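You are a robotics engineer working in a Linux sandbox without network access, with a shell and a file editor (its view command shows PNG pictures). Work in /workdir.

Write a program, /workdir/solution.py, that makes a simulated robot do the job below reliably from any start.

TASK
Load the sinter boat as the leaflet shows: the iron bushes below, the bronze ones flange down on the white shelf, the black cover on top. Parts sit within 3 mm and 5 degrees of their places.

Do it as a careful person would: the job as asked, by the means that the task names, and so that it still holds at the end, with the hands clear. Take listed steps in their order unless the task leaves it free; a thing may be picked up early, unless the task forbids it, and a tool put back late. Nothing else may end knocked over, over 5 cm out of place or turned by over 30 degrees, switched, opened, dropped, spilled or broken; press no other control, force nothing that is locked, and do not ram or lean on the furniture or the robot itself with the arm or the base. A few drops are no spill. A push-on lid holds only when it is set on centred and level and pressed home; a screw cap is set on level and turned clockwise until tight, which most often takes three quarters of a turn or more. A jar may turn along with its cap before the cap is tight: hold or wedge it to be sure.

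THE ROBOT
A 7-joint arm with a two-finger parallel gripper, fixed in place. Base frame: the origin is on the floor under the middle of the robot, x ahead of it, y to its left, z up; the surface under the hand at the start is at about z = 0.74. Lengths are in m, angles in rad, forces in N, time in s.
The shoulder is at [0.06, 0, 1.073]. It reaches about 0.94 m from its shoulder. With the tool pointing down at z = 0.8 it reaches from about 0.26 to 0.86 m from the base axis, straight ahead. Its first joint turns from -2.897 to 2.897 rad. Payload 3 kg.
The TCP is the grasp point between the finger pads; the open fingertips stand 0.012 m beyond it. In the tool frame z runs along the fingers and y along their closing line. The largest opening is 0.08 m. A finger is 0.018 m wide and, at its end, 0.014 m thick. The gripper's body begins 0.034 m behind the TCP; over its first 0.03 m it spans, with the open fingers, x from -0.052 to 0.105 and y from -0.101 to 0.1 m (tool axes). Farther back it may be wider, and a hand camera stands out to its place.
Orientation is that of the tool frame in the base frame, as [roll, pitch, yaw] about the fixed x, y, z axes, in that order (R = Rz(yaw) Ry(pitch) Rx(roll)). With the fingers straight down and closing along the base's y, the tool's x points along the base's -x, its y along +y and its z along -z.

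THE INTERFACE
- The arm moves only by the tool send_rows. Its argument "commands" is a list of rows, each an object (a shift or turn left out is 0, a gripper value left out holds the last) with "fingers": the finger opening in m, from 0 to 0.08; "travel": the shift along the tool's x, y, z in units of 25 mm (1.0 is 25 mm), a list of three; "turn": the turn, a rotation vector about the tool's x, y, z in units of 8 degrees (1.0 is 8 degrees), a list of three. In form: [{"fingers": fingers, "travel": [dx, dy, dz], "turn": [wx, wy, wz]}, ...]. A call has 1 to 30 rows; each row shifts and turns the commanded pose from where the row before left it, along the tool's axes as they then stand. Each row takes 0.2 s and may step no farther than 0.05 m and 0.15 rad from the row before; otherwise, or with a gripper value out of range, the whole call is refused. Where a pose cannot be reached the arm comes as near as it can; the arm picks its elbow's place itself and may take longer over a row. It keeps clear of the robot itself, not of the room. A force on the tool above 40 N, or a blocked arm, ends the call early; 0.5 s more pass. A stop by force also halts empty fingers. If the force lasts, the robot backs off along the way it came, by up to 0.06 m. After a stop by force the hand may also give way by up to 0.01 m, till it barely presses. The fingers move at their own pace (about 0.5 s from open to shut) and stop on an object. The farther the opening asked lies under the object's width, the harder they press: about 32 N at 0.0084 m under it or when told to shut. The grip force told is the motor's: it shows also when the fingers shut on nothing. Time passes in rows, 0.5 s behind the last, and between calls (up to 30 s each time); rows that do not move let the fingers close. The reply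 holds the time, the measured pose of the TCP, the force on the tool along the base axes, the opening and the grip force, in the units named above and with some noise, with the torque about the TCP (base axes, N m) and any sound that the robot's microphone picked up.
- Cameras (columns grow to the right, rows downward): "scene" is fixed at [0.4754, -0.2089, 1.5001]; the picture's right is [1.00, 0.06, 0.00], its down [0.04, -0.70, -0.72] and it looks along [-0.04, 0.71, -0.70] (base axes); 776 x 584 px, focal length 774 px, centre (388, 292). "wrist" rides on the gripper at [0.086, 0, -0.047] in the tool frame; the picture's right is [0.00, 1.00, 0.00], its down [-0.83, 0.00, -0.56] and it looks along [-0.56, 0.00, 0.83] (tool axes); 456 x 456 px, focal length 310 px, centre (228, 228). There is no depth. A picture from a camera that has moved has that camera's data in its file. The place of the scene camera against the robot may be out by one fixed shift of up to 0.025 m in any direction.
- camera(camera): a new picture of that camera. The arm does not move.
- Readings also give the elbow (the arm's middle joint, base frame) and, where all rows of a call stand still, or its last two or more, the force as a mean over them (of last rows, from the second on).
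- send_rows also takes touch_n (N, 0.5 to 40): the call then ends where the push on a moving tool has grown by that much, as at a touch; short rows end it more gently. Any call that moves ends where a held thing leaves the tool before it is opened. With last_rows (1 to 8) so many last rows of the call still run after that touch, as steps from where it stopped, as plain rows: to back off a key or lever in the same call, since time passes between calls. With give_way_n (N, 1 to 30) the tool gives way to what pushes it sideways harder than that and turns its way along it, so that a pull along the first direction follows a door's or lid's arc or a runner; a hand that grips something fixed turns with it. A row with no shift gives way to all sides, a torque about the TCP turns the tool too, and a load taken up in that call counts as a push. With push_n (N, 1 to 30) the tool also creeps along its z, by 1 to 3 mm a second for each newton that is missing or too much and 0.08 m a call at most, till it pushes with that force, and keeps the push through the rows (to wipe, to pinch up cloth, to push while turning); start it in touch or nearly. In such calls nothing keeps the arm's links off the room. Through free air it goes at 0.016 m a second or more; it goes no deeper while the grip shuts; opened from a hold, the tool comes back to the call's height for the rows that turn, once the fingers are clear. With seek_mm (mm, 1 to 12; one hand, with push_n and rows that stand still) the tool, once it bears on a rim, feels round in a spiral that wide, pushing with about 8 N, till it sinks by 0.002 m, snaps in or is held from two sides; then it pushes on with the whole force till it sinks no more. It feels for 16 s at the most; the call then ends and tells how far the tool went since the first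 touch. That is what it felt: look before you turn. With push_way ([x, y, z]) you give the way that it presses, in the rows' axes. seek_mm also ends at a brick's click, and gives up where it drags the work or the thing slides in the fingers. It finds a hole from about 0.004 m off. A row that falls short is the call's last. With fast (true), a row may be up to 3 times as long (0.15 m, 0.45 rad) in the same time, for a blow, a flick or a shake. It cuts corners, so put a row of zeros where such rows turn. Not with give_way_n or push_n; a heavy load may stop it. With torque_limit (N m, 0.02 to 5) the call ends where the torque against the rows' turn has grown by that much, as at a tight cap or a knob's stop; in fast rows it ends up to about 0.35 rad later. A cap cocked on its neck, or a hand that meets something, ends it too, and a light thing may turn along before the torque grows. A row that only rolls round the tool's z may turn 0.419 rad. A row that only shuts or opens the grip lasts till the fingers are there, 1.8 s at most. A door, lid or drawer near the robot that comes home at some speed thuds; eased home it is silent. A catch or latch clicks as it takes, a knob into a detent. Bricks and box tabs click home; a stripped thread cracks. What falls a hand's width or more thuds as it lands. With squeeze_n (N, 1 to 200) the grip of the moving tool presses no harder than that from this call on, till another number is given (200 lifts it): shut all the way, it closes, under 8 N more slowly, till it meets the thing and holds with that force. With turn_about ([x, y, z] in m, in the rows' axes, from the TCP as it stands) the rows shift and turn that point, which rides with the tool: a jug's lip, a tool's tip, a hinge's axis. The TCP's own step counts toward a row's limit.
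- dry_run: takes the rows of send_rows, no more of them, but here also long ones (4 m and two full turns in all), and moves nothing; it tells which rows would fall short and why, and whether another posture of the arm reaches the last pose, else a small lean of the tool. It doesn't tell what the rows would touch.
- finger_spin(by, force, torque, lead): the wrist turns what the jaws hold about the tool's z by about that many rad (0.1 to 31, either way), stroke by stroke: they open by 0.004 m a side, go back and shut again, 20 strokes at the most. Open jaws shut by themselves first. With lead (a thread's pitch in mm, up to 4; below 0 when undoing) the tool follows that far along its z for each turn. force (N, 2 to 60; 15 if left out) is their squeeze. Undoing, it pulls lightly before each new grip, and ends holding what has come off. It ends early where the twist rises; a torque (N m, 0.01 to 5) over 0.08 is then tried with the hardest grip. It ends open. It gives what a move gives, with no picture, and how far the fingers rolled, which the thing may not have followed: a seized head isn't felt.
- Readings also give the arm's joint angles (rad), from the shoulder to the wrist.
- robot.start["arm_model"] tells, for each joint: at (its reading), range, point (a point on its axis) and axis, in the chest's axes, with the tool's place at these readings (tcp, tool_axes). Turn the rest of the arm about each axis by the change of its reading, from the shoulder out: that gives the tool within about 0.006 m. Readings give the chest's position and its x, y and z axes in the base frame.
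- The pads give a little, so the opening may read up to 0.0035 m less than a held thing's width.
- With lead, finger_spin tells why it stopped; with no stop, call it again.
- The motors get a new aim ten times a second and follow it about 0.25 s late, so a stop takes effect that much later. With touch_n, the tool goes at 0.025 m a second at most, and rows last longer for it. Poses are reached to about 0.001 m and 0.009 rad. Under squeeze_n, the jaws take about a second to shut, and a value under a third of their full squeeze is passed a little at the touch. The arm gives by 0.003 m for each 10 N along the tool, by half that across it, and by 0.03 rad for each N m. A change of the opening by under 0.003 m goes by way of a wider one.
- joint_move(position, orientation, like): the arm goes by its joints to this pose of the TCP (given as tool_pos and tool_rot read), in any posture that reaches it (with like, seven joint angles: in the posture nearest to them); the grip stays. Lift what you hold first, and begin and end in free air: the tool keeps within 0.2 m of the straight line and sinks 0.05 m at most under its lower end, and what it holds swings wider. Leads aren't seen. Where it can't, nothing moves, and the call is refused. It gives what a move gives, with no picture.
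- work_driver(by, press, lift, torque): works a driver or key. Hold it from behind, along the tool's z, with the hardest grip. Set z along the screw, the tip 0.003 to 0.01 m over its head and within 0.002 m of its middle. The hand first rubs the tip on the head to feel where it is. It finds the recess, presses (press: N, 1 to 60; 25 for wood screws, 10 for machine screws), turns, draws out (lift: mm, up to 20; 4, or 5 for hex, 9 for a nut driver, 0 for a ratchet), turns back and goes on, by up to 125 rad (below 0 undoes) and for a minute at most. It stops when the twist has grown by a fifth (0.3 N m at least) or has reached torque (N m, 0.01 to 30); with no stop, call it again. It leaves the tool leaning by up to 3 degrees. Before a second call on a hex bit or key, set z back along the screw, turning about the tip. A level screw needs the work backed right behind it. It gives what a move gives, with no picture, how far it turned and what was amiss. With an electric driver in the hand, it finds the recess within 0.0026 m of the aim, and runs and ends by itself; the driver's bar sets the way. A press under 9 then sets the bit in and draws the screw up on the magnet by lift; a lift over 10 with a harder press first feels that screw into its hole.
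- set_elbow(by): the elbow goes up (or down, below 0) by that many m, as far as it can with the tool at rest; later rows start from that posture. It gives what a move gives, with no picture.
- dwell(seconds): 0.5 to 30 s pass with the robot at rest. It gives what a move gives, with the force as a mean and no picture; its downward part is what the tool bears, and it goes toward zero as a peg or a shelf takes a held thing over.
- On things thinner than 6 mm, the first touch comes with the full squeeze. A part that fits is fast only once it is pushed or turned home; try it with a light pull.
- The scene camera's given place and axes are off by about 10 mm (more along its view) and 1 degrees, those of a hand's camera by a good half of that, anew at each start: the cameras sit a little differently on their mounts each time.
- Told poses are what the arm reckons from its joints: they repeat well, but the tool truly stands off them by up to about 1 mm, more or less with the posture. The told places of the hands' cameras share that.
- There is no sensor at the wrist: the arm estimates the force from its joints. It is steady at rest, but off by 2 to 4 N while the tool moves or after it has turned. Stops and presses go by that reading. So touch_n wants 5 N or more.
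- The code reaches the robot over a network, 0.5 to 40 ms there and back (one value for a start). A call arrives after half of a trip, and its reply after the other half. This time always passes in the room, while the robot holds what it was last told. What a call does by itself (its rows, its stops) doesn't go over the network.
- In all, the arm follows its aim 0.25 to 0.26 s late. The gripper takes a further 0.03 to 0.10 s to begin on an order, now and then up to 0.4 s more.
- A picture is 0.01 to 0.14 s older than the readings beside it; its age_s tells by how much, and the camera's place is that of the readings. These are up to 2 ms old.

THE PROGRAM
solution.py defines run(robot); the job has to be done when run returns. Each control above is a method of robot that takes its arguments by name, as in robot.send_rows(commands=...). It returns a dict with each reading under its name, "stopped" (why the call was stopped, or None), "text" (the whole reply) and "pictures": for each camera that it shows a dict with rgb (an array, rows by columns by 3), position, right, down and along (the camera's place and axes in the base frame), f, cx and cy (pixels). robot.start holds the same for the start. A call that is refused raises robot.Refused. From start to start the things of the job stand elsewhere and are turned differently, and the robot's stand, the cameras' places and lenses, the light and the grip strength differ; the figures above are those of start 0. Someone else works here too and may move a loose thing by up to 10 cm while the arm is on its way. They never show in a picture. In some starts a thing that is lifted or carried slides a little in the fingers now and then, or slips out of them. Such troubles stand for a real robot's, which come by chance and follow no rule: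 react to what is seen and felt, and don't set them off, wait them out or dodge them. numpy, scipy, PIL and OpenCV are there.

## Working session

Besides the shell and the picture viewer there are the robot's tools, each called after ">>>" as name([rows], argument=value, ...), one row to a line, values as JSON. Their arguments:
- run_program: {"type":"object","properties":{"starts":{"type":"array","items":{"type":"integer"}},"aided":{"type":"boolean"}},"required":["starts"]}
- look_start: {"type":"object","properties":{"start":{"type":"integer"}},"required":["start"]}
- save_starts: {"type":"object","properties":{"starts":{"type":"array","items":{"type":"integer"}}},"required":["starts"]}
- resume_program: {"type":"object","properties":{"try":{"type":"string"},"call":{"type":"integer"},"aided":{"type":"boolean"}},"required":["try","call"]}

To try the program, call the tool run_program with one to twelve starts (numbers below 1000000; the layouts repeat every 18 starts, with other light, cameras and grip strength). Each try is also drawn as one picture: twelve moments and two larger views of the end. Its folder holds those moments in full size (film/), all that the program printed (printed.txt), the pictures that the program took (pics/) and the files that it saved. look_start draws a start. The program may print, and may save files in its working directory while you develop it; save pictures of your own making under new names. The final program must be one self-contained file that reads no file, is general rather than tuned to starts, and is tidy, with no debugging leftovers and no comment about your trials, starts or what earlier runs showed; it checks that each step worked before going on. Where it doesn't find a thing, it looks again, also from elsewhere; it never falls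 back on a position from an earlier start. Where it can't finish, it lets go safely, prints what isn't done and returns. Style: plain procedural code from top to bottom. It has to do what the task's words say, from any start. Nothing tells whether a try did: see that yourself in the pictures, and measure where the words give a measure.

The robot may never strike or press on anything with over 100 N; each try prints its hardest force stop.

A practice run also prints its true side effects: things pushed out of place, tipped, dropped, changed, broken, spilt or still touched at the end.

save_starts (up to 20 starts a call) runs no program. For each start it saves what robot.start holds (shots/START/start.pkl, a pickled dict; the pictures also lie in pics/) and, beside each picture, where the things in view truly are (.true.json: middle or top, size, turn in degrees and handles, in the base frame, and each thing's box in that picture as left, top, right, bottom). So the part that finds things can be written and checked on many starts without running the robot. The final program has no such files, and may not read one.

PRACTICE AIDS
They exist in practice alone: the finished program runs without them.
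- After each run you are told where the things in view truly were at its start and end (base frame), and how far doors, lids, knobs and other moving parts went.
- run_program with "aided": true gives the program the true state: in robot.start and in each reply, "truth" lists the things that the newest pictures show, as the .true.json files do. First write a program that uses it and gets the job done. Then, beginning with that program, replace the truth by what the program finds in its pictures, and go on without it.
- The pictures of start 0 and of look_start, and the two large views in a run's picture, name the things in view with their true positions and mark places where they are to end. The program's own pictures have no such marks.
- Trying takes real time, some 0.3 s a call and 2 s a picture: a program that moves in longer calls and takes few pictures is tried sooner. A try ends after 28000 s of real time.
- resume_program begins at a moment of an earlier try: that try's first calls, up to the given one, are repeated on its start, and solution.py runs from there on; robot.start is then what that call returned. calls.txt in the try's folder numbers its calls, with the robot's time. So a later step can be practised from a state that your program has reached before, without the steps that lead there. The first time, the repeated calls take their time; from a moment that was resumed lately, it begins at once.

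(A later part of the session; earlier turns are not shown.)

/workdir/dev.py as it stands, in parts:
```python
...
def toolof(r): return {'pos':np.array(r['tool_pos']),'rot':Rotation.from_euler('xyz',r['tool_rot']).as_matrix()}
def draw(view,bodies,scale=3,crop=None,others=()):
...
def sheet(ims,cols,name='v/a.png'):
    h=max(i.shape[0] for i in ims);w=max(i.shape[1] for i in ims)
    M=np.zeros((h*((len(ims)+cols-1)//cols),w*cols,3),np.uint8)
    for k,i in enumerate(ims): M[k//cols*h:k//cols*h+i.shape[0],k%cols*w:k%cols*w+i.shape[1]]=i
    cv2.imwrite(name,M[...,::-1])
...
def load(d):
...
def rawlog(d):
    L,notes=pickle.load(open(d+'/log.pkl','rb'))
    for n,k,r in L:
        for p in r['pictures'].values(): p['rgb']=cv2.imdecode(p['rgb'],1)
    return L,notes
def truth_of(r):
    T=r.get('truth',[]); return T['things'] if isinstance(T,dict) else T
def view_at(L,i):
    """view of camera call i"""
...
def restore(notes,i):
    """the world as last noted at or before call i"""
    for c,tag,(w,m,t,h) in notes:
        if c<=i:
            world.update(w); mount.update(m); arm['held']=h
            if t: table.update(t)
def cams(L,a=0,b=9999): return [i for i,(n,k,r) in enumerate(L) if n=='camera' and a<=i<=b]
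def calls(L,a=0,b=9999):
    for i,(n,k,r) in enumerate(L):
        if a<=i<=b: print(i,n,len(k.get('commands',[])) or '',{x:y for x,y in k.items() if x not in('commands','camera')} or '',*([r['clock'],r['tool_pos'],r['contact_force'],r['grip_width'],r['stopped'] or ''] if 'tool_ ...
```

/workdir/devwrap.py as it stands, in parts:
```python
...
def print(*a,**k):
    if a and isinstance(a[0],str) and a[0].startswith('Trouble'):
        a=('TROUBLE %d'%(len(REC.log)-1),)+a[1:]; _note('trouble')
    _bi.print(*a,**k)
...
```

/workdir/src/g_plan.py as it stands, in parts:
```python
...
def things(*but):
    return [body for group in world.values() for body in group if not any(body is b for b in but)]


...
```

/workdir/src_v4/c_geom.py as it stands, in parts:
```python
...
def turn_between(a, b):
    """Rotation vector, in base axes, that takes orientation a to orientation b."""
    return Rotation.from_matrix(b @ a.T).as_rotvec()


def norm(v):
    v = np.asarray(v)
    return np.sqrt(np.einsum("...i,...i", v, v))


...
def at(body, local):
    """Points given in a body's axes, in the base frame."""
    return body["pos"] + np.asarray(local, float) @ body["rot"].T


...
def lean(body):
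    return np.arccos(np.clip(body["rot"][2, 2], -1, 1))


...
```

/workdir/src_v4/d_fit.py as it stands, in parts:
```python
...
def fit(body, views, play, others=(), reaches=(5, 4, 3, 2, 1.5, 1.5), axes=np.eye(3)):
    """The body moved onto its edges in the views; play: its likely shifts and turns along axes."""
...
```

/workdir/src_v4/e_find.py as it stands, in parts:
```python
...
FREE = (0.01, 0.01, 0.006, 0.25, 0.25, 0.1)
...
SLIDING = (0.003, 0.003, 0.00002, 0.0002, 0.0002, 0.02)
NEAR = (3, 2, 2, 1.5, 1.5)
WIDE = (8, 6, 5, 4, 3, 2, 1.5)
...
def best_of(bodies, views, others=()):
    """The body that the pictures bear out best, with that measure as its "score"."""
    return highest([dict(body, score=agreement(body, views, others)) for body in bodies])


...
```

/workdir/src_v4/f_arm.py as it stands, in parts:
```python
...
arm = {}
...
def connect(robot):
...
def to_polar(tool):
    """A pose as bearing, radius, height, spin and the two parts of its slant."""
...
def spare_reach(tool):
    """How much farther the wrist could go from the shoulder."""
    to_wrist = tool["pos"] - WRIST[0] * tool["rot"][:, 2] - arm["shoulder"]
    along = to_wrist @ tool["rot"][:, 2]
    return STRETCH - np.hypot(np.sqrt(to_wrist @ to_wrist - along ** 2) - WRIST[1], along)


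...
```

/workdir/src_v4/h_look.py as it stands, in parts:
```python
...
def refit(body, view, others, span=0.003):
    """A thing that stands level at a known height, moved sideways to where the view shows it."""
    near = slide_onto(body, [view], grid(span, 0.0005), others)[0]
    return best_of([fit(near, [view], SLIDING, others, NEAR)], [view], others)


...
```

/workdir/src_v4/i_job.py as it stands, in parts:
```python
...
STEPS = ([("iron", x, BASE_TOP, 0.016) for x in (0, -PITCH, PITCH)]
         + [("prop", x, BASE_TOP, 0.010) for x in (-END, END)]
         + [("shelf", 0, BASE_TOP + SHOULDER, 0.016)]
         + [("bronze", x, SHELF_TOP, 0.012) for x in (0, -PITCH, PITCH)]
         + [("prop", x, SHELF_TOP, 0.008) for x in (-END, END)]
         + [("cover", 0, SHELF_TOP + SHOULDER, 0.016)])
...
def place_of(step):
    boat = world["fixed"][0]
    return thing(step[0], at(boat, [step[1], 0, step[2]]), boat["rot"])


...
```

```bash
cd /workdir; cat > t40.py <<'E'
from dev import *
L,N=rawlog('runs/033_start3006')
calls(L,160,175)
calls(L,240,250)
calls(L,255,264)
calls(L,302,312)
for i in (163,166,168,171,243,258,306):
    for j in range(i,i+3):
        for t in truth_of(L[j][2]):
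            if 'bronze' in t['name'] or 'tray' in t['name']: print(j,t['name'],t.get('centre'),t.get('size'),{k:v for k,v in t.items() if k not in('name','centre','size','box')})
for c,tag,(w,m,t,h) in N:
    if tag in('found','trouble') and c<320:
        print(c,tag,[(b['kind'],b['pos'].round(4).tolist(),round(float(np.degrees(lean(b))),1)) for b in w['loose'] if b['kind'] in('bronze','tray')])
E
python3 t40.py
```

```text
160 send_rows 2  321.6 [0.4489, 0.5398, 0.8178] [-0.9, -0.2, 0.6] 0.0636 
161 send_rows 3  322.7 [0.4488, 0.5392, 0.8719] [-0.7, 0.6, 0.6] 0.0636 
162 camera  
163 send_rows 12  325.9 [0.4316, 0.5599, 0.9896] [-0.4, 1.8, 0.6] 0.0798 
164 camera  
165 send_rows 19  331.2 [0.2106, 0.7738, 0.8868] [-1.8, 1.2, 0.4] 0.0798 
166 camera  
167 send_rows 10  334.3 [0.2446, 0.7656, 0.8192] [0.1, 0.6, 0.5] 0.0351 
168 camera  
169 send_rows 7  336.7 [0.2444, 0.7657, 0.8188] [-0.9, 0.0, 0.5] 0.0351 
170 send_rows 22 {'touch_n': 7.0} 341.6 [0.2446, 0.7662, 0.7633] [-0.2, 1.0, -0.5] 0.0351 
171 send_rows 2  342.7 [0.2445, 0.7663, 0.7634] [-0.7, 0.2, -0.1] 0.03 
172 send_rows 2  343.9 [0.2445, 0.7663, 0.7634] [-0.4, -0.2, 0.2] 0.0399 
173 send_rows 3  344.9 [0.2445, 0.7658, 0.8181] [1.0, 0.9, -0.6] 0.0399 
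174 send_rows 17  349.1 [0.2303, 0.7635, 0.9904] [0.9, 0.4, -0.2] 0.08 
175 camera  
240 send_rows 12  487.9 [0.2384, 0.7436, 0.8904] [-1.2, -0.8, 1.7] 0.08 
241 camera  
242 send_rows 10  491.1 [0.2437, 0.7673, 0.8195] [-0.8, -0.6, 0.2] 0.0353 
243 camera  
244 send_rows 30  498.3 [0.2444, 0.7683, 0.8183] [-0.5, 0.7, 0.9] 0.0353 
245 send_rows 1  499.0 [0.2445, 0.7683, 0.8184] [-0.5, 0.7, 1.7] 0.0353 
246 send_rows 22 {'touch_n': 7.0} 503.9 [0.2449, 0.7685, 0.7643] [-0.9, -0.9, -0.7] 0.0353 
247 send_rows 2  505.1 [0.2451, 0.7687, 0.7657] [0.9, -1.7, 3.3] 0.0189 
248 send_rows 27  511.1 [0.4487, 0.5409, 0.8672] [-0.5, -1.0, -2.1] 0.0189 
249 camera  
250 send_rows 2  512.1 [0.4487, 0.5403, 0.8517] [-0.5, -1.1, -0.7] 0.0189 
255 camera  
256 send_rows 24  524.1 [0.3097, 0.7746, 0.8873] [0.0, -0.5, -0.2] 0.08 
257 camera  
258 send_rows 10  527.1 [0.3197, 0.808, 0.822] [0.1, 0.9, -0.7] 0.0353 
259 camera  
260 send_rows 7  529.5 [0.3195, 0.8076, 0.8208] [0.4, 0.2, -1.2] 0.0353 
261 send_rows 22 {'touch_n': 7.0} 534.5 [0.3198, 0.8076, 0.7657] [-0.7, -0.8, 0.6] 0.0353 
262 send_rows 2  535.6 [0.3197, 0.8076, 0.7656] [-0.5, -0.2, 1.2] 0.0 
263 send_rows 2  536.5 [0.3197, 0.8076, 0.7656] [-0.5, -0.6, 1.2] 0.0101 
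264 send_rows 3  537.6 [0.3197, 0.8081, 0.8205] [-0.5, -0.8, 0.8] 0.0101 
302 camera  
303 send_rows 30  615.7 [0.2057, 0.7913, 1.0011] [-1.8, 0.1, 1.6] 0.08 
304 send_rows 9  618.0 [0.22, 0.7997, 0.8884] [-0.3, -0.5, 1.6] 0.08 
305 camera  
306 send_rows 10  621.1 [0.2278, 0.8331, 0.822] [1.2, 0.3, 0.1] 0.0349 
307 camera  
308 send_rows 7  623.5 [0.228, 0.833, 0.8221] [0.4, -0.8, 0.3] 0.0349 
309 send_rows 23 {'touch_n': 7.0} 628.6 [0.2274, 0.8325, 0.766] [-0.4, 1.2, 0.8] 0.0349 
310 send_rows 2  629.7 [0.2274, 0.8324, 0.7659] [0.1, 0.6, 1.1] 0.0296 
311 send_rows 2  630.8 [0.2274, 0.8325, 0.7659] [-0.3, 0.5, 1.2] 0.0397 
312 send_rows 3  631.9 [0.2277, 0.8326, 0.8215] [-1.5, 0.6, 0.9] 0.0397 
163 flanged bronze bush [0.245, 0.765, 0.757] [0.032, 0.032, 0.022] {'yaw': -21.0, 'tilt': 0, 'foot_top_z': [0.746, 0.768]}
163 flanged bronze bush [0.32, 0.807, 0.757] [0.032, 0.032, 0.022] {'yaw': -138.0, 'tilt': 0, 'foot_top_z': [0.746, 0.768]}
163 flanged bronze bush [0.229, 0.832, 0.757] [0.032, 0.032, 0.022] {'yaw': 62.0, 'tilt': 0, 'foot_top_z': [0.746, 0.768]}
163 bush carrier tray [0.288, 0.756, 0.743] [0.17, 0.245, 0.006] {'yaw': 41.0, 'tilt': 0, 'foot_top_z': [0.74, 0.746]}
164 flanged bronze bush [0.245, 0.765, 0.757] [0.032, 0.032, 0.022] {'yaw': -21.0, 'tilt': 0, 'foot_top_z': [0.746, 0.768]}
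164 flanged bronze bush [0.32, 0.807, 0.757] [0.032, 0.032, 0.022] {'yaw': -138.0, 'tilt': 0, 'foot_top_z': [0.746, 0.768]}
164 flanged bronze bush [0.229, 0.832, 0.757] [0.032, 0.032, 0.022] {'yaw': 62.0, 'tilt': 0, 'foot_top_z': [0.746, 0.768]}
164 bush carrier tray [0.288, 0.756, 0.743] [0.17, 0.245, 0.006] {'yaw': 41.0, 'tilt': 0, 'foot_top_z': [0.74, 0.746]}
165 flanged bronze bush [0.245, 0.765, 0.757] [0.032, 0.032, 0.022] {'yaw': -21.0, 'tilt': 0, 'foot_top_z': [0.746, 0.768]}
165 flanged bronze bush [0.32, 0.807, 0.757] [0.032, 0.032, 0.022] {'yaw': -138.0, 'tilt': 0, 'foot_top_z': [0.746, 0.768]}
165 flanged bronze bush [0.229, 0.832, 0.757] [0.032, 0.032, 0.022] {'yaw': 62.0, 'tilt': 0, 'foot_top_z': [0.746, 0.768]}
165 bush carrier tray [0.288, 0.756, 0.743] [0.17, 0.245, 0.006] {'yaw': 41.0, 'tilt': 0, 'foot_top_z': [0.74, 0.746]}
165 bronze powder tin [0.389, 1.11, 0.785] [0.074, 0.074, 0.09] {'yaw': -36.0, 'tilt': 0, 'foot_top_z': [0.74, 0.83]}
166 flanged bronze bush [0.245, 0.765, 0.757] [0.032, 0.032, 0.022] {'yaw': -21.0, 'tilt': 0, 'foot_top_z': [0.746, 0.768]}
166 flanged bronze bush [0.32, 0.807, 0.757] [0.032, 0.032, 0.022] {'yaw': -138.0, 'tilt': 0, 'foot_top_z': [0.746, 0.768]}
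166 flanged bronze bush [0.229, 0.832, 0.757] [0.032, 0.032, 0.022] {'yaw': 62.0, 'tilt': 0, 'foot_top_z': [0.746, 0.768]}
166 bush carrier tray [0.288, 0.756, 0.743] [0.17, 0.245, 0.006] {'yaw': 41.0, 'tilt': 0, 'foot_top_z': [0.74, 0.746]}
166 bronze powder tin [0.389, 1.11, 0.785] [0.074, 0.074, 0.09] {'yaw': -36.0, 'tilt': 0, 'foot_top_z': [0.74, 0.83]}
167 flanged bronze bush [0.245, 0.765, 0.757] [0.032, 0.032, 0.022] {'yaw': -21.0, 'tilt': 0, 'foot_top_z': [0.746, 0.768]}
167 flanged bronze bush [0.32, 0.807, 0.757] [0.032, 0.032, 0.022] {'yaw': -138.0, 'tilt': 0, 'foot_top_z': [0.746, 0.768]}
167 flanged bronze bush [0.229, 0.832, 0.757] [0.032, 0.032, 0.022] {'yaw': 62.0, 'tilt': 0, 'foot_top_z': [0.746, 0.768]}
167 bush carrier tray [0.288, 0.756, 0.743] [0.17, 0.245, 0.006] {'yaw': 41.0, 'tilt': 0, 'foot_top_z': [0.74, 0.746]}
167 bronze powder tin [0.389, 1.11, 0.785] [0.074, 0.074, 0.09] {'yaw': -36.0, 'tilt': 0, 'foot_top_z': [0.74, 0.83]}
168 flanged bronze bush [0.245, 0.765, 0.757] [0.032, 0.032, 0.022] {'yaw': -21.0, 'tilt': 0, 'foot_top_z': [0.746, 0.768]}
168 flanged bronze bush [0.32, 0.807, 0.757] [0.032, 0.032, 0.022] {'yaw': -138.0, 'tilt': 0, 'foot_top_z': [0.746, 0.768]}
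168 flanged bronze bush [0.229, 0.832, 0.757] [0.032, 0.032, 0.022] {'yaw': 62.0, 'tilt': 0, 'foot_top_z': [0.746, 0.768]}
168 bush carrier tray [0.288, 0.756, 0.743] [0.17, 0.245, 0.006] {'yaw': 41.0, 'tilt': 0, 'foot_top_z': [0.74, 0.746]}
168 bronze powder tin [0.389, 1.11, 0.785] [0.074, 0.074, 0.09] {'yaw': -36.0, 'tilt': 0, 'foot_top_z': [0.74, 0.83]}
168 flanged bronze bush [0.245, 0.765, 0.757] [0.032, 0.032, 0.022] {'yaw': -21.0, 'tilt': 0, 'foot_top_z': [0.746, 0.768]}
168 flanged bronze bush [0.32, 0.807, 0.757] [0.032, 0.032, 0.022] {'yaw': -138.0, 'tilt': 0, 'foot_top_z': [0.746, 0.768]}
168 flanged bronze bush [0.229, 0.832, 0.757] [0.032, 0.032, 0.022] {'yaw': 62.0, 'tilt': 0, 'foot_top_z': [0.746, 0.768]}
168 bush carrier tray [0.288, 0.756, 0.743] [0.17, 0.245, 0.006] {'yaw': 41.0, 'tilt': 0, 'foot_top_z': [0.74, 0.746]}
168 bronze powder tin [0.389, 1.11, 0.785] [0.074, 0.074, 0.09] {'yaw': -36.0, 'tilt': 0, 'foot_top_z': [0.74, 0.83]}
169 flanged bronze bush [0.245, 0.765, 0.757] [0.032, 0.032, 0.022] {'yaw': -21.0, 'tilt': 0, 'foot_top_z': [0.746, 0.768]}
169 flanged bronze bush [0.32, 0.807, 0.757] [0.032, 0.032, 0.022] {'yaw': -138.0, 'tilt': 0, 'foot_top_z': [0.746, 0.768]}
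169 flanged bronze bush [0.229, 0.832, 0.757] [0.032, 0.032, 0.022] {'yaw': 62.0, 'tilt': 0, 'foot_top_z': [0.746, 0.768]}
169 bush carrier tray [0.288, 0.756, 0.743] [0.17, 0.245, 0.006] {'yaw': 41.0, 'tilt': 0, 'foot_top_z': [0.74, 0.746]}
169 bronze powder tin [0.389, 1.11, 0.785] [0.074, 0.074, 0.09] {'yaw': -36.0, 'tilt': 0, 'foot_top_z': [0.74, 0.83]}
170 flanged bronze bush [0.245, 0.765, 0.757] [0.032, 0.032, 0.022] {'yaw': -21.0, 'tilt': 0, 'foot_top_z': [0.746, 0.768]}
170 flanged bronze bush [0.32, 0.807, 0.757] [0.032, 0.032, 0.022] {'yaw': -138.0, 'tilt': 0, 'foot_top_z': [0.746, 0.768]}
170 flanged bronze bush [0.229, 0.832, 0.757] [0.032, 0.032, 0.022] {'yaw': 62.0, 'tilt': 0, 'foot_top_z': [0.746, 0.768]}
170 bush carrier tray [0.288, 0.756, 0.743] [0.17, 0.245, 0.006] {'yaw': 41.0, 'tilt': 0, 'foot_top_z': [0.74, 0.746]}
170 bronze powder tin [0.389, 1.11, 0.785] [0.074, 0.074, 0.09] {'yaw': -36.0, 'tilt': 0, 'foot_top_z': [0.74, 0.83]}
171 flanged bronze bush [0.245, 0.766, 0.757] [0.032, 0.032, 0.022] {'yaw': -28.0, 'tilt': 0, 'foot_top_z': [0.746, 0.768]}
171 flanged bronze bush [0.32, 0.807, 0.757] [0.032, 0.032, 0.022] {'yaw': -138.0, 'tilt': 0, 'foot_top_z': [0.746, 0.768]}
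171 flanged bronze bush [0.229, 0.832, 0.757] [0.032, 0.032, 0.022] {'yaw': 62.0, 'tilt': 0, 'foot_top_z': [0.746, 0.768]}
171 bush carrier tray [0.288, 0.756, 0.743] [0.17, 0.245, 0.006] {'yaw': 41.0, 'tilt': 0, 'foot_top_z': [0.74, 0.746]}
171 bronze powder tin [0.389, 1.11, 0.785] [0.074, 0.074, 0.09] {'yaw': -36.0, 'tilt': 0, 'foot_top_z': [0.74, 0.83]}
172 flanged bronze bush [0.245, 0.766, 0.757] [0.032, 0.032, 0.022] {'yaw': -28.0, 'tilt': 0, 'foot_top_z': [0.746, 0.768]}
172 flanged bronze bush [0.32, 0.807, 0.757] [0.032, 0.032, 0.022] {'yaw': -138.0, 'tilt': 0, 'foot_top_z': [0.746, 0.768]}
172 flanged bronze bush [0.229, 0.832, 0.757] [0.032, 0.032, 0.022] {'yaw': 62.0, 'tilt': 0, 'foot_top_z': [0.746, 0.768]}
172 bush carrier tray [0.288, 0.756, 0.743] [0.17, 0.245, 0.006] {'yaw': 41.0, 'tilt': 0, 'foot_top_z': [0.74, 0.746]}
172 bronze powder tin [0.389, 1.11, 0.785] [0.074, 0.074, 0.09] {'yaw': -36.0, 'tilt': 0, 'foot_top_z': [0.74, 0.83]}
173 flanged bronze bush [0.245, 0.766, 0.757] [0.032, 0.032, 0.022] {'yaw': -28.0, 'tilt': 0, 'foot_top_z': [0.746, 0.768]}
173 flanged bronze bush [0.32, 0.807, 0.757] [0.032, 0.032, 0.022] {'yaw': -138.0, 'tilt': 0, 'foot_top_z': [0.746, 0.768]}
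173 flanged bronze bush [0.229, 0.832, 0.757] [0.032, 0.032, 0.022] {'yaw': 62.0, 'tilt': 0, 'foot_top_z': [0.746, 0.768]}
173 bush carrier tray [0.288, 0.756, 0.743] [0.17, 0.245, 0.006] {'yaw': 41.0, 'tilt': 0, 'foot_top_z': [0.74, 0.746]}
173 bronze powder tin [0.389, 1.11, 0.785] [0.074, 0.074, 0.09] {'yaw': -36.0, 'tilt': 0, 'foot_top_z': [0.74, 0.83]}
243 flanged bronze bush [0.244, 0.768, 0.757] [0.032, 0.032, 0.022] {'yaw': -28.0, 'tilt': 0, 'foot_top_z': [0.746, 0.768]}
243 flanged bronze bush [0.32, 0.807, 0.757] [0.032, 0.032, 0.022] {'yaw': -138.0, 'tilt': 0, 'foot_top_z': [0.746, 0.768]}
243 flanged bronze bush [0.229, 0.832, 0.757] [0.032, 0.032, 0.022] {'yaw': 62.0, 'tilt': 0, 'foot_top_z': [0.746, 0.768]}
243 bush carrier tray [0.288, 0.756, 0.743] [0.17, 0.245, 0.006] {'yaw': 41.0, 'tilt': 0, 'foot_top_z': [0.74, 0.746]}
243 bronze powder tin [0.389, 1.11, 0.785] [0.074, 0.074, 0.09] {'yaw': -36.0, 'tilt': 0, 'foot_top_z': [0.74, 0.83]}
244 flanged bronze bush [0.244, 0.768, 0.757] [0.032, 0.032, 0.022] {'yaw': -28.0, 'tilt': 0, 'foot_top_z': [0.746, 0.768]}
244 flanged bronze bush [0.32, 0.807, 0.757] [0.032, 0.032, 0.022] {'yaw': -138.0, 'tilt': 0, 'foot_top_z': [0.746, 0.768]}
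244 flanged bronze bush [0.229, 0.832, 0.757] [0.032, 0.032, 0.022] {'yaw': 62.0, 'tilt': 0, 'foot_top_z': [0.746, 0.768]}
244 bush carrier tray [0.288, 0.756, 0.743] [0.17, 0.245, 0.006] {'yaw': 41.0, 'tilt': 0, 'foot_top_z': [0.74, 0.746]}
244 bronze powder tin [0.389, 1.11, 0.785] [0.074, 0.074, 0.09] {'yaw': -36.0, 'tilt': 0, 'foot_top_z': [0.74, 0.83]}
245 flanged bronze bush [0.244, 0.768, 0.757] [0.032, 0.032, 0.022] {'yaw': -28.0, 'tilt': 0, 'foot_top_z': [0.746, 0.768]}
245 flanged bronze bush [0.32, 0.807, 0.757] [0.032, 0.032, 0.022] {'yaw': -138.0, 'tilt': 0, 'foot_top_z': [0.746, 0.768]}
245 flanged bronze bush [0.229, 0.832, 0.757] [0.032, 0.032, 0.022] {'yaw': 62.0, 'tilt': 0, 'foot_top_z': [0.746, 0.768]}
245 bush carrier tray [0.288, 0.756, 0.743] [0.17, 0.245, 0.006] {'yaw': 41.0, 'tilt': 0, 'foot_top_z': [0.74, 0.746]}
245 bronze powder tin [0.389, 1.11, 0.785] [0.074, 0.074, 0.09] {'yaw': -36.0, 'tilt': 0, 'foot_top_z': [0.74, 0.83]}
258 flanged bronze bush [0.448, 0.541, 0.823] [0.032, 0.032, 0.022] {'yaw': -149.0, 'tilt': 0, 'foot_top_z': [0.812, 0.834]}
258 flanged bronze bush [0.32, 0.807, 0.757] [0.032, 0.032, 0.022] {'yaw': -138.0, 'tilt': 0, 'foot_top_z': [0.746, 0.768]}
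258 flanged bronze bush [0.228, 0.832, 0.757] [0.032, 0.032, 0.022] {'yaw': 62.0, 'tilt': 0, 'foot_top_z': [0.746, 0.768]}
258 bush carrier tray [0.288, 0.757, 0.743] [0.17, 0.245, 0.006] {'yaw': 41.0, 'tilt': 0, 'foot_top_z': [0.74, 0.746]}
258 bronze powder tin [0.389, 1.11, 0.785] [0.074, 0.074, 0.09] {'yaw': -36.0, 'tilt': 0, 'foot_top_z': [0.74, 0.83]}
259 flanged bronze bush [0.448, 0.541, 0.823] [0.032, 0.032, 0.022] {'yaw': -149.0, 'tilt': 0, 'foot_top_z': [0.812, 0.834]}
259 flanged bronze bush [0.32, 0.807, 0.757] [0.032, 0.032, 0.022] {'yaw': -138.0, 'tilt': 0, 'foot_top_z': [0.746, 0.768]}
259 flanged bronze bush [0.228, 0.832, 0.757] [0.032, 0.032, 0.022] {'yaw': 62.0, 'tilt': 0, 'foot_top_z': [0.746, 0.768]}
259 bush carrier tray [0.288, 0.757, 0.743] [0.17, 0.245, 0.006] {'yaw': 41.0, 'tilt': 0, 'foot_top_z': [0.74, 0.746]}
259 bronze powder tin [0.389, 1.11, 0.785] [0.074, 0.074, 0.09] {'yaw': -36.0, 'tilt': 0, 'foot_top_z': [0.74, 0.83]}
260 flanged bronze bush [0.448, 0.541, 0.823] [0.032, 0.032, 0.022] {'yaw': -149.0, 'tilt': 0, 'foot_top_z': [0.812, 0.834]}
260 flanged bronze bush [0.32, 0.807, 0.757] [0.032, 0.032, 0.022] {'yaw': -138.0, 'tilt': 0, 'foot_top_z': [0.746, 0.768]}
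260 flanged bronze bush [0.228, 0.832, 0.757] [0.032, 0.032, 0.022] {'yaw': 62.0, 'tilt': 0, 'foot_top_z': [0.746, 0.768]}
260 bush carrier tray [0.288, 0.757, 0.743] [0.17, 0.245, 0.006] {'yaw': 41.0, 'tilt': 0, 'foot_top_z': [0.74, 0.746]}
260 bronze powder tin [0.389, 1.11, 0.785] [0.074, 0.074, 0.09] {'yaw': -36.0, 'tilt': 0, 'foot_top_z': [0.74, 0.83]}
306 flanged bronze bush [0.448, 0.541, 0.823] [0.032, 0.032, 0.022] {'yaw': -149.0, 'tilt': 0, 'foot_top_z': [0.812, 0.834]}
306 flanged bronze bush [0.37, 0.988, 0.751] [0.032, 0.032, 0.022] {'yaw': -87.0, 'tilt': 0, 'foot_top_z': [0.74, 0.762]}
306 flanged bronze bush [0.228, 0.832, 0.757] [0.032, 0.032, 0.022] {'yaw': 62.0, 'tilt': 0, 'foot_top_z': [0.746, 0.768]}
306 bush carrier tray [0.288, 0.757, 0.743] [0.17, 0.245, 0.006] {'yaw': 41.0, 'tilt': 0, 'foot_top_z': [0.74, 0.746]}
306 bronze powder tin [0.389, 1.11, 0.785] [0.074, 0.074, 0.09] {'yaw': -36.0, 'tilt': 0, 'foot_top_z': [0.74, 0.83]}
307 flanged bronze bush [0.448, 0.541, 0.823] [0.032, 0.032, 0.022] {'yaw': -149.0, 'tilt': 0, 'foot_top_z': [0.812, 0.834]}
307 flanged bronze bush [0.37, 0.988, 0.751] [0.032, 0.032, 0.022] {'yaw': -87.0, 'tilt': 0, 'foot_top_z': [0.74, 0.762]}
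307 flanged bronze bush [0.228, 0.832, 0.757] [0.032, 0.032, 0.022] {'yaw': 62.0, 'tilt': 0, 'foot_top_z': [0.746, 0.768]}
307 bush carrier tray [0.288, 0.757, 0.743] [0.17, 0.245, 0.006] {'yaw': 41.0, 'tilt': 0, 'foot_top_z': [0.74, 0.746]}
307 bronze powder tin [0.389, 1.11, 0.785] [0.074, 0.074, 0.09] {'yaw': -36.0, 'tilt': 0, 'foot_top_z': [0.74, 0.83]}
308 flanged bronze bush [0.448, 0.541, 0.823] [0.032, 0.032, 0.022] {'yaw': -149.0, 'tilt': 0, 'foot_top_z': [0.812, 0.834]}
308 flanged bronze bush [0.37, 0.988, 0.751] [0.032, 0.032, 0.022] {'yaw': -87.0, 'tilt': 0, 'foot_top_z': [0.74, 0.762]}
308 flanged bronze bush [0.228, 0.832, 0.757] [0.032, 0.032, 0.022] {'yaw': 62.0, 'tilt': 0, 'foot_top_z': [0.746, 0.768]}
308 bush carrier tray [0.288, 0.757, 0.743] [0.17, 0.245, 0.006] {'yaw': 41.0, 'tilt': 0, 'foot_top_z': [0.74, 0.746]}
308 bronze powder tin [0.389, 1.11, 0.785] [0.074, 0.074, 0.09] {'yaw': -36.0, 'tilt': 0, 'foot_top_z': [0.74, 0.83]}
38 found [('tray', [0.2885, 0.7562, 0.7395], 0.2), ('bronze', [0.2451, 0.7653, 0.7462], 0.0), ('bronze', [0.3202, 0.8071, 0.7465], 0.0), ('bronze', [0.2288, 0.8324, 0.7461], 0.0)]
42 trouble [('tray', [0.2885, 0.7562, 0.7395], 0.2), ('bronze', [0.2451, 0.7653, 0.7462], 0.0), ('bronze', [0.3202, 0.8071, 0.7465], 0.0), ('bronze', [0.2288, 0.8324, 0.7461], 0.0)]
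171 trouble [('tray', [0.2885, 0.7562, 0.7395], 0.2), ('bronze', [0.2448, 0.7661, 0.7456], 0.0), ('bronze', [0.3202, 0.8071, 0.7465], 0.0), ('bronze', [0.2288, 0.8324, 0.7461], 0.0)]
186 trouble [('tray', [0.2887, 0.7576, 0.7391], 0.2), ('bronze', [0.2434, 0.7669, 0.7451], 0.0), ('bronze', [0.3202, 0.8085, 0.7457], 0.0), ('bronze', [0.2282, 0.8336, 0.7455], 0.0)]
201 trouble [('tray', [0.2884, 0.7576, 0.7391], 0.1), ('bronze', [0.2438, 0.7683, 0.7451], 0.0), ('bronze', [0.32, 0.8083, 0.7459], 0.0), ('bronze', [0.2279, 0.8335, 0.7453], 0.0)]
216 trouble [('tray', [0.2885, 0.7575, 0.739], 0.2), ('bronze', [0.245, 0.7689, 0.745], 0.0), ('bronze', [0.3203, 0.8084, 0.7453], 0.0), ('bronze', [0.2285, 0.8333, 0.7456], 0.0)]
231 trouble [('tray', [0.2886, 0.7577, 0.739], 0.2), ('bronze', [0.2443, 0.7672, 0.745], 0.0), ('bronze', [0.3203, 0.8083, 0.746], 0.0), ('bronze', [0.2284, 0.8333, 0.7456], 0.0)]
262 trouble [('tray', [0.2884, 0.7577, 0.7392], 0.2), ('bronze', [0.3191, 0.8077, 0.7453], 0.0), ('bronze', [0.2284, 0.8333, 0.7459], 0.0)]
310 trouble [('tray', [0.2878, 0.7569, 0.7394], 0.2), ('bronze', [0.2277, 0.8326, 0.7456], 0.0)]
```

```bash
cd /workdir; cat > t40.py <<'E'
from dev import *
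L,N=rawlog('runs/033_start3006')
class R: start=L[0][2]
connect(R)
for i,(n,k,r) in enumerate(L):
    if n=='send_rows' and len(k['commands'])==2 and k['commands'][0].get('fingers')==0.0:
        for j in (i-1,i):
            r=L[j][2]; t=toolof(r); p=to_polar(t)
            T=[x for x in truth_of(r) if 'flanged' in x['name'] and norm(np.array(x['centre'])-t['pos'])<0.3]
            T=min(T,key=lambda x:norm(np.array(x['centre'])-t['pos'])) if T else None
            print(j,t['pos'],'polar',p[[1,3,4,5]].round(3),'w',r['grip_width'],r['grasp_force'],r['contact_force'],'spare %.4f'%spare_reach(t),T and (T['centre'],T['tilt']), np.array(r['joint angles']).round(2))
print(L[262][2]['text']); print(L[263][2]['text'])
E
python3 t40.py | cut -c1-260
```

```text
56 [0.3016 0.5078 0.76  ] polar [ 0.562  1.575 -0.     0.   ] w 0.0393 0.0 [-0.4, 0.1, 0.9] spare 0.2328 ([0.245, 0.765, 0.757], 0) [ 0.62  0.68  0.46  2.1  -0.62  0.5  -1.15]
57 [0.3016 0.5078 0.76  ] polar [ 0.562  1.575  0.    -0.002] w 0.0235 35.3 [-0.8, -0.1, 0.9] spare 0.2332 ([0.245, 0.765, 0.757], 0) [ 0.62  0.68  0.46  2.1  -0.62  0.5  -1.15]
71 [0.1368 0.7195 0.7595] polar [ 0.724  1.574  0.    -0.002] w 0.0393 0.0 [0.9, 0.7, 0.3] spare 0.0747 ([0.245, 0.765, 0.757], 0) [ 1.05  1.08  0.55  1.36 -0.64  0.88 -1.26]
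72 [0.1359 0.7194 0.7595] polar [ 0.723  1.573  0.    -0.002] w 0.0231 35.6 [1.4, 1.4, -0.6] spare 0.0749 ([0.245, 0.765, 0.757], 0) [ 1.06  1.08  0.55  1.36 -0.64  0.88 -1.26]
86 [0.0624 0.8406 0.76  ] polar [ 0.841  0.259  0.112 -0.406] w 0.0395 0.0 [0.0, 1.0, -0.6] spare 0.0222 ([0.229, 0.832, 0.757], 0) [ 1.32  1.32  0.4   0.96 -0.4   0.53 -0.16]
87 [0.0623 0.8406 0.7602] polar [ 0.841  0.258  0.112 -0.406] w 0.0235 35.5 [-0.1, 0.9, -0.5] spare 0.0223 ([0.229, 0.832, 0.757], 0) [ 1.32  1.32  0.4   0.96 -0.4   0.53 -0.16]
103 [0.3653 0.4556 0.7726] polar [ 0.548  1.575  0.    -0.004] w 0.0365 0.0 [-0.7, -0.1, 1.7] spare 0.2498 None [ 0.34  0.66  0.58  2.15 -0.74  0.53 -1.08]
104 [0.3655 0.4553 0.7724] polar [ 0.548  1.569 -0.003  0.002] w 0.021 35.9 [-0.7, 0.6, 1.5] spare 0.2489 None [ 0.35  0.66  0.58  2.15 -0.73  0.54 -1.07]
119 [0.6383 0.2059 0.7721] polar [ 0.614  1.574 -0.002 -0.004] w 0.0372 0.1 [1.0, 1.0, 1.2] spare 0.1855 None [-0.03  0.72  0.36  1.92 -0.45  0.57 -1.28]
120 [0.6383 0.2059 0.772 ] polar [ 0.614  1.574 -0.002 -0.004] w 0.021 36.0 [1.1, 0.4, 1.2] spare 0.1855 None [-0.03  0.72  0.36  1.92 -0.45  0.57 -1.28]
140 [0.5682 0.6091 0.7534] polar [0.793 1.94  0.001 0.002] w 0.0798 0.0 [-0.3, 0.6, 1.4] spare 0.0044 None [ 0.68  1.41  0.51  0.67 -0.56  1.15 -1.8 ]
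141 [0.5677 0.6098 0.7539] polar [ 0.793  1.942  0.001 -0.003] w 0.0544 36.3 [-1.8, -1.1, 3.6] spare 0.0053 None [ 0.67  1.4   0.51  0.69 -0.56  1.14 -1.8 ]
170 [0.2446 0.7662 0.7633] polar [ 0.788  1.573 -0.     0.001] w 0.0351 0.0 [-0.2, 1.0, -0.5] spare 0.0112 ([0.245, 0.765, 0.757], 0) [ 1.07  1.35  0.59  0.8  -0.64  1.13 -1.38]
171 [0.2445 0.7663 0.7634] polar [0.788 1.573 0.001 0.001] w 0.03 36.0 [-0.7, 0.2, -0.1] spare 0.0111 ([0.245, 0.766, 0.757], 0) [ 1.07  1.35  0.59  0.8  -0.64  1.13 -1.38]
185 [0.2434 0.7667 0.7634] polar [0.788 2.093 0.002 0.001] w 0.0349 0.1 [1.1, 0.7, -0.8] spare 0.0110 ([0.245, 0.766, 0.757], 0) [ 1.05  1.37  0.66  0.79 -0.72  1.15 -1.88]
186 [0.2434 0.7666 0.7629] polar [0.788 2.093 0.002 0.001] w 0.03 35.9 [0.8, 0.8, -1.1] spare 0.0110 ([0.244, 0.766, 0.757], 0) [ 1.05  1.37  0.66  0.79 -0.72  1.15 -1.89]
200 [0.2437 0.7686 0.7634] polar [ 0.79   1.046 -0.001  0.002] w 0.0353 0.1 [-0.5, 1.1, 0.7] spare 0.0089 ([0.244, 0.766, 0.757], 0) [ 1.1   1.36  0.55  0.77 -0.6   1.13 -0.87]
201 [0.2437 0.7686 0.7632] polar [ 0.79   1.046 -0.001  0.002] w 0.03 36.3 [-0.5, 1.2, 1.0] spare 0.0089 ([0.245, 0.767, 0.757], 0) [ 1.1   1.36  0.55  0.77 -0.6   1.13 -0.87]
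215 [0.245  0.7685 0.7635] polar [0.791 0.522 0.001 0.001] w 0.0353 0.1 [-0.8, 0.4, -0.2] spare 0.0089 ([0.245, 0.767, 0.757], 0) [ 1.14  1.34  0.45  0.77 -0.49  1.11 -0.38]
216 [0.245  0.7685 0.7633] polar [0.791 0.522 0.001 0.001] w 0.03 36.1 [-0.5, 0.2, -0.8] spare 0.0088 ([0.245, 0.767, 0.757], 0) [ 1.14  1.34  0.45  0.77 -0.49  1.11 -0.38]
230 [0.2438 0.7675 0.763 ] polar [ 0.789  2.619 -0.001  0.001] w 0.0351 0.1 [-0.5, -0.4, -0.3] spare 0.0100 ([0.245, 0.767, 0.757], 0) [ 1.04  1.39  0.7   0.77 -0.77  1.16 -2.4 ]
231 [0.2439 0.7674 0.7629] polar [ 0.789  2.619 -0.001  0.001] w 0.03 36.1 [-0.3, -0.4, 0.7] spare 0.0101 ([0.244, 0.768, 0.757], 0) [ 1.04  1.39  0.7   0.78 -0.77  1.16 -2.4 ]
246 [0.2449 0.7685 0.7643] polar [ 0.791  3.144 -0.     0.002] w 0.0353 0.0 [-0.9, -0.9, -0.7] spare 0.0088 ([0.244, 0.768, 0.757], 0) [ 1.03  1.41  0.75  0.74 -0.81  1.19 -2.92]
247 [0.2451 0.7687 0.7657] polar [0.791 3.144 0.002 0.002] w 0.0189 35.7 [0.9, -1.7, 3.3] spare 0.0087 ([0.245, 0.768, 0.757], 1) [ 1.03  1.41  0.75  0.74 -0.81  1.19 -2.93]
261 [0.3198 0.8076 0.7657] polar [ 0.848  3.144  0.001 -0.415] w 0.0353 0.1 [-0.7, -0.8, 0.6] spare 0.0175 ([0.32, 0.807, 0.757], 0) [ 0.92  1.42  0.68  0.86 -0.94  0.67 -2.81]
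262 [0.3197 0.8076 0.7656] polar [ 0.848  3.144  0.    -0.415] w 0.0 26.2 [-0.5, -0.2, 1.2] spare 0.0175 ([0.228, 0.832, 0.757], 0) [ 0.92  1.42  0.68  0.86 -0.94  0.67 -2.81]
309 [0.2274 0.8325 0.766 ] polar [ 0.849  3.137 -0.    -0.423] w 0.0349 0.1 [-0.4, 1.2, 0.8] spare 0.0176 ([0.228, 0.832, 0.757], 0) [ 1.02  1.43  0.71  0.86 -0.98  0.67 -2.79]
310 [0.2274 0.8324 0.7659] polar [ 0.849  3.137 -0.    -0.423] w 0.0296 35.9 [0.1, 0.6, 1.1] spare 0.0177 ([0.228, 0.832, 0.757], 0) [ 1.02  1.43  0.71  0.86 -0.98  0.67 -2.79]
358 [0.2273 0.8333 0.7652] polar [ 0.85   2.617 -0.206 -0.363] w 0.0349 0.1 [-0.5, 0.1, 1.0] spare 0.0079 ([0.228, 0.832, 0.757], 0) [ 1.17  1.44  0.56  0.71 -1.    0.82 -2.2 ]
359 [0.2271 0.8333 0.7656] polar [ 0.85   2.616 -0.206 -0.362] w 0.0296 35.7 [0.1, -0.4, 0.5] spare 0.0080 ([0.227, 0.833, 0.757], 0) [ 1.17  1.44  0.56  0.71 -1.    0.82 -2.2 ]
405 [0.2267 0.8364 0.7659] polar [ 0.853  0.521  0.208 -0.366] w 0.0349 0.1 [-0.2, 0.8, -0.4] spare 0.0056 ([0.227, 0.833, 0.757], 0) [ 1.08  1.48  0.67  0.7  -0.54  0.73 -0.49]
406 [0.2268 0.8364 0.7657] polar [ 0.853  0.521  0.208 -0.366] w 0.0296 36.3 [0.6, 0.7, -0.3] spare 0.0055 ([0.227, 0.833, 0.757], 0) [ 1.08  1.48  0.67  0.7  -0.54  0.73 -0.49]
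456 [0.2265 0.8341 0.7652] polar [ 0.851  3.139  0.004 -0.419] w 0.0349 0.2 [-0.4, 0.4, -1.0] spare 0.0157 ([0.227, 0.833, 0.757], 0) [ 1.    1.48  0.81  0.82 -1.09  0.71 -2.78]
457 [0.2264 0.834  0.765 ] polar [ 0.851  3.141 -0.004 -0.422] w 0.0296 36.1 [-0.5, 0.3, -0.6] spare 0.0161 ([0.227, 0.833, 0.757], 0) [ 1.    1.48  0.8   0.83 -1.09  0.71 -2.78]
505 [0.2262 0.8342 0.765 ] polar [ 0.851  2.617 -0.209 -0.363] w 0.0353 0.1 [-0.7, 0.5, 0.1] spare 0.0072 ([0.227, 0.833, 0.757], 0) [ 1.14  1.48  0.68  0.69 -1.13  0.86 -2.19]
506 [0.2262 0.8341 0.7648] polar [ 0.851  2.617 -0.209 -0.363] w 0.0296 36.2 [-0.4, 0.1, -0.1] spare 0.0073 ([0.226, 0.833, 0.757], 0) [ 1.14  1.48  0.68  0.69 -1.13  0.86 -2.19]
552 [0.2249 0.8366 0.7648] polar [ 0.853  0.526  0.211 -0.362] w 0.0347 0.0 [1.2, 0.0, 0.4] spare 0.0050 ([0.226, 0.833, 0.757], 0) [ 1.04  1.53  0.8   0.68 -0.7   0.77 -0.46]
553 [0.2247 0.8366 0.7647] polar [ 0.853  0.527  0.211 -0.362] w 0.0298 36.2 [1.1, 0.0, 0.5] spare 0.0050 ([0.226, 0.833, 0.757], 0) [ 1.04  1.53  0.8   0.68 -0.7   0.77 -0.46]
600 [0.2246 0.8344 0.7695] polar [ 0.851  3.137  0.003 -0.42 ] w 0.0355 0.1 [-0.5, 0.4, 1.2] spare 0.0168 ([0.226, 0.833, 0.757], 0) [ 0.96  1.52  0.95  0.83 -1.24  0.76 -2.75]
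601 [0.2246 0.8345 0.7697] polar [ 0.851  3.146  0.007 -0.421] w 0.0189 36.0 [0.5, 0.5, 2.3] spare 0.0168 ([0.225, 0.833, 0.757], 0) [ 0.96  1.52  0.95  0.83 -1.24  0.76 -2.76]
clock: 535.6
tool_pos: [0.3197, 0.8076, 0.7656]
tool_rot: [-3.142, -0.415, 1.262]
contact_force: [-0.5, -0.2, 1.2]
mean force: [-0.66, -0.43, 1.64]
torque: [-0.1, -0.02, -0.08]
grip_width: 0.0
grasp_force: 26.2
joint angles: [0.922, 1.422, 0.681, 0.857, -0.944, 0.667, -2.806]
elbow: [0.2129, 0.288, 1.056]
joints allow a turn about the tool's z of: [5.236, -0.873]
chest position: [0.0001, -0.0001, 1.0728]
chest axes: [[1.0, 0.0, 0.0], [0.0, 1.0, 0.0], [0.0, 0.0, 1.0]]
clock: 536.5
tool_pos: [0.3197, 0.8076, 0.7656]
tool_rot: [-3.142, -0.415, 1.262]
contact_force: [-0.5, -0.6, 1.2]
mean force: [-0.45, -0.45, 1.31]
torque: [-0.06, -0.02, -0.05]
grip_width: 0.0101
grasp_force: 0.2
joint angles: [0.922, 1.422, 0.681, 0.857, -0.944, 0.667, -2.806]
elbow: [0.2129, 0.288, 1.056]
joints allow a turn about the tool's z of: [5.236, -0.873]
chest position: [0.0001, -0.0001, 1.0728]
chest axes: [[1.0, 0.0, 0.0], [0.0, 1.0, 0.0], [0.0, 0.0, 1.0]]
```

```bash
cd /workdir; ls -d runs/*/log.pkl | wc -l; cat > t41.py <<'E'
from dev import *
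for f in sorted(glob.glob('runs/0[23]*/log.pkl')):
    L,N=pickle.load(open(f,'rb'))
    class R: start=L[0][2]
    last=None
    for i,(n,k,r) in enumerate(L):
        if n=='send_rows' and len(k['commands'])==2 and k['commands'][0].get('fingers')==0.0:
            r0=L[i-1][2]
            if 'tool_pos' not in r0: continue
            t=toolof(r0); t1=toolof(r)
            T=[x for x in truth_of(r0) if 'flanged' in x['name'] and norm(np.array(x['centre'])-t['pos'])<0.03 and x['tilt']<3]
            if not T: continue
            foot=T[0]['foot_top_z'][0]
            low=at(t,[(x,0,0.012) for x in(-0.009,0.009)])[:,2].min()-foot
            print(f[5:-8],i,'r %.2f'%norm(t['pos'][:2]-[0.06,0]),'h %.1f low %.1f tilt %.0f'%(1000*(t['pos'][2]-foot),1000*low,np.degrees(np.arccos(-t['rot'][2,2]))),'w %.1f dz %.1f dF %.1f'%(1000*r['grip_width'],1000*(t1['pos'][2]-t['pos'][2]),r['contact_force'][2]-r0['contact_force'][2]))
E
python3 t41.py | sort -k8 -n | awk 'NR<=70 || NR%6==0'
```

```text
83
033_start3006 553 r 0.85 h 18.8 low 4.2 tilt 24 w 29.8 dz -0.1 dF 0.1
033_start3006 506 r 0.85 h 19.0 low 4.4 tilt 24 w 29.6 dz -0.2 dF -0.2
020_start144 210 r 0.85 h 19.2 low 4.6 tilt 24 w 19.4 dz 0.8 dF 1.4
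033_start3006 359 r 0.85 h 19.2 low 4.6 tilt 24 w 29.6 dz 0.4 dF -0.5
033_start3006 457 r 0.85 h 19.2 low 4.6 tilt 24 w 29.6 dz -0.2 dF 0.4
020_start146 101 r 0.81 h 17.8 low 4.7 tilt 8 w 19.0 dz 1.1 dF 2.4
033_start3006 231 r 0.79 h 17.0 low 5.0 tilt 0 w 30.0 dz -0.1 dF 1.0
033_start3006 262 r 0.85 h 19.7 low 5.1 tilt 24 w 0.0 dz -0.1 dF 0.6
022_start154 195 r 0.59 h 17.2 low 5.2 tilt 0 w 19.0 dz 0.4 dF 0.9
031_start229 368 r 0.70 h 17.3 low 5.3 tilt 0 w 19.4 dz 0.0 dF 0.3
033_start3006 171 r 0.79 h 17.3 low 5.3 tilt 0 w 30.0 dz 0.1 dF 0.4
033_start3006 406 r 0.85 h 19.9 low 5.3 tilt 24 w 29.6 dz -0.2 dF 0.1
031_start217 186 r 0.62 h 17.4 low 5.4 tilt 0 w 19.2 dz 0.2 dF 0.1
033_start3006 186 r 0.79 h 17.4 low 5.4 tilt 0 w 30.0 dz -0.5 dF -0.3
033_start3006 201 r 0.79 h 17.4 low 5.4 tilt 0 w 30.0 dz -0.2 dF 0.3
033_start3006 310 r 0.85 h 20.0 low 5.4 tilt 24 w 29.6 dz -0.1 dF 0.3
033_start3006 216 r 0.79 h 17.5 low 5.5 tilt 0 w 30.0 dz -0.2 dF -0.6
023_start186 70 r 0.67 h 20.3 low 5.6 tilt 48 w 19.0 dz 0.0 dF -0.2
023_start194 233 r 0.51 h 17.6 low 5.6 tilt 0 w 19.4 dz -0.1 dF 0.3
024_start200 265 r 0.75 h 17.6 low 5.6 tilt 0 w 19.0 dz -0.1 dF -0.6
033_start3001 163 r 0.70 h 17.6 low 5.6 tilt 0 w 19.2 dz 1.4 dF 2.3
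020_start144 229 r 0.88 h 20.6 low 5.7 tilt 32 w 19.3 dz 0.0 dF 0.5
020_start148 211 r 0.62 h 17.7 low 5.7 tilt 0 w 19.5 dz -0.1 dF -0.3
023_start186 105 r 0.71 h 20.4 low 5.7 tilt 48 w 18.7 dz 0.0 dF -0.1
020_start144 181 r 0.79 h 17.8 low 5.8 tilt 0 w 19.2 dz 0.2 dF 0.1
021_start146 123 r 0.67 h 19.8 low 5.8 tilt 16 w 18.8 dz 0.0 dF -0.4
023_start194 49 r 0.42 h 20.5 low 5.8 tilt 48 w 19.0 dz -0.1 dF 0.6
020_start153 311 r 0.84 h 20.5 low 5.9 tilt 24 w 19.3 dz 0.0 dF -0.5
023_start193 50 r 0.48 h 20.6 low 5.9 tilt 48 w 18.9 dz 0.0 dF 0.6
023_start194 374 r 0.50 h 17.9 low 5.9 tilt 0 w 19.0 dz -0.1 dF 0.1
031_start217 231 r 0.84 h 20.5 low 5.9 tilt 24 w 19.2 dz 0.0 dF 0.2
031_start224 237 r 0.41 h 17.9 low 5.9 tilt 0 w 19.1 dz 0.0 dF -1.1
020_start161 274 r 0.57 h 18.0 low 6.0 tilt 0 w 19.4 dz 0.0 dF -0.9
021_start146 108 r 0.74 h 18.0 low 6.0 tilt 0 w 18.8 dz -0.1 dF -0.3
023_start193 261 r 0.48 h 18.0 low 6.0 tilt 0 w 18.9 dz -0.1 dF -0.3
031_start221 214 r 0.67 h 18.0 low 6.0 tilt 0 w 19.5 dz 0.1 dF -0.1
031_start222 204 r 0.59 h 18.0 low 6.0 tilt 0 w 18.8 dz 0.0 dF -0.1
031_start232 211 r 0.73 h 18.0 low 6.0 tilt 0 w 19.1 dz 0.0 dF -0.1
025_start215 91 r 0.57 h 18.1 low 6.1 tilt 0 w 19.0 dz -0.1 dF -0.1
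026_start212 80 r 0.72 h 18.1 low 6.1 tilt 0 w 19.1 dz 0.7 dF 1.2
031_start227 332 r 0.72 h 18.1 low 6.1 tilt 0 w 19.0 dz -0.1 dF 0.1
031_start232 226 r 0.73 h 18.1 low 6.1 tilt 0 w 19.3 dz -0.1 dF 0.2
031_start221 229 r 0.76 h 18.2 low 6.2 tilt 0 w 19.2 dz 0.1 dF 0.1
020_start154 397 r 0.40 h 18.3 low 6.3 tilt 0 w 19.0 dz -0.2 dF 0.2
024_start208 226 r 0.44 h 18.3 low 6.3 tilt 0 w 19.0 dz -0.1 dF -0.1
024_start208 346 r 0.52 h 18.3 low 6.3 tilt 0 w 19.0 dz -0.1 dF -0.3
025_start215 123 r 0.82 h 19.4 low 6.3 tilt 8 w 18.8 dz 0.3 dF 0.2
031_start217 201 r 0.71 h 18.3 low 6.3 tilt 0 w 19.2 dz 0.0 dF 0.0
033_start3001 148 r 0.48 h 18.3 low 6.3 tilt 0 w 19.0 dz -0.1 dF -0.5
033_start3006 247 r 0.79 h 18.3 low 6.3 tilt 0 w 18.9 dz 1.4 dF 4.0
022_start154 164 r 0.47 h 18.4 low 6.4 tilt 0 w 18.7 dz -0.2 dF 0.7
022_start154 63 r 0.54 h 18.4 low 6.4 tilt 0 w 19.0 dz -0.1 dF -0.3
023_start186 303 r 0.46 h 18.4 low 6.4 tilt 0 w 19.2 dz -0.1 dF -0.3
031_start222 247 r 0.67 h 18.4 low 6.4 tilt 0 w 18.8 dz -0.2 dF 0.2
031_start222 262 r 0.72 h 18.4 low 6.4 tilt 0 w 19.2 dz -0.2 dF 0.0
031_start227 317 r 0.41 h 18.4 low 6.4 tilt 0 w 19.0 dz -0.1 dF 0.4
031_start229 383 r 0.48 h 18.4 low 6.4 tilt 0 w 19.2 dz 0.2 dF 0.1
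031_start232 179 r 0.62 h 18.4 low 6.4 tilt 0 w 19.3 dz -0.2 dF 0.6
020_start148 226 r 0.64 h 18.5 low 6.5 tilt 0 w 19.4 dz -0.2 dF 0.3
024_start201 185 r 0.47 h 18.5 low 6.5 tilt 0 w 19.1 dz -0.1 dF -0.3
031_start220 218 r 0.64 h 18.5 low 6.5 tilt 0 w 19.1 dz -0.1 dF -0.7
031_start227 286 r 0.77 h 18.6 low 6.5 tilt 0 w 19.0 dz -0.1 dF 0.1
023_start193 230 r 0.88 h 21.6 low 6.6 tilt 40 w 18.8 dz -0.1 dF 0.3
026_start212 65 r 0.42 h 18.6 low 6.6 tilt 0 w 19.1 dz 0.0 dF -0.2
020_start153 281 r 0.54 h 18.7 low 6.7 tilt 0 w 19.1 dz -0.1 dF -0.5
020_start154 412 r 0.44 h 18.7 low 6.7 tilt 0 w 18.7 dz -0.1 dF -0.1
021_start146 93 r 0.48 h 18.7 low 6.7 tilt 0 w 19.0 dz -0.1 dF 0.5
022_start154 179 r 0.67 h 18.7 low 6.7 tilt 0 w 19.0 dz 0.0 dF -0.3
022_start154 27 r 0.55 h 18.7 low 6.7 tilt 0 w 19.0 dz -0.1 dF -0.4
024_start201 203 r 0.50 h 18.7 low 6.7 tilt 0 w 19.0 dz 0.0 dF 0.5
023_start194 114 r 0.72 h 21.5 low 6.8 tilt 48 w 19.1 dz -0.1 dF 0.1
020_start153 296 r 0.74 h 20.1 low 7.0 tilt 8 w 19.1 dz -0.1 dF -0.2
031_start220 320 r 0.75 h 20.4 low 7.3 tilt 8 w 19.1 dz 0.0 dF -0.1
026_start212 95 r 0.81 h 20.7 low 7.6 tilt 8 w 19.5 dz -0.1 dF -0.2
```

```bash
cd /workdir; cat > t42.py <<'E'
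from dev import *
L,N=rawlog('runs/033_start3001')
c=cams(L,232,241); print(c)
restore(N,232); arm['held']=None
V=[view_at(L,i) for i in c[-2:]]
place=place_of(STEPS[-1])
seen=refit(place,V[0],things())
proof=best_of([fit(seen,V,FREE,things(),WIDE)],V,things())
lev=best_of([fit(seen,V,SLIDING,things(),NEAR)],V,things())
print(seen['score'],proof['score'],lev['score'],np.degrees(turn_between(place['rot'],proof['rot'])@place['rot']),1000*(lev['pos']-place['pos']))
sheet([draw(v,[b],2,None,things()) for b in (proof,lev) for v in V],2)
E
python3 t42.py
```

```text
[233, 239, 241]
0.6643712133163094 0.6591602849945055 0.6397623670657189 [ 3.5238  0.3052 -0.0425] [ 0.7359 -0.1508 -0.0145]
```

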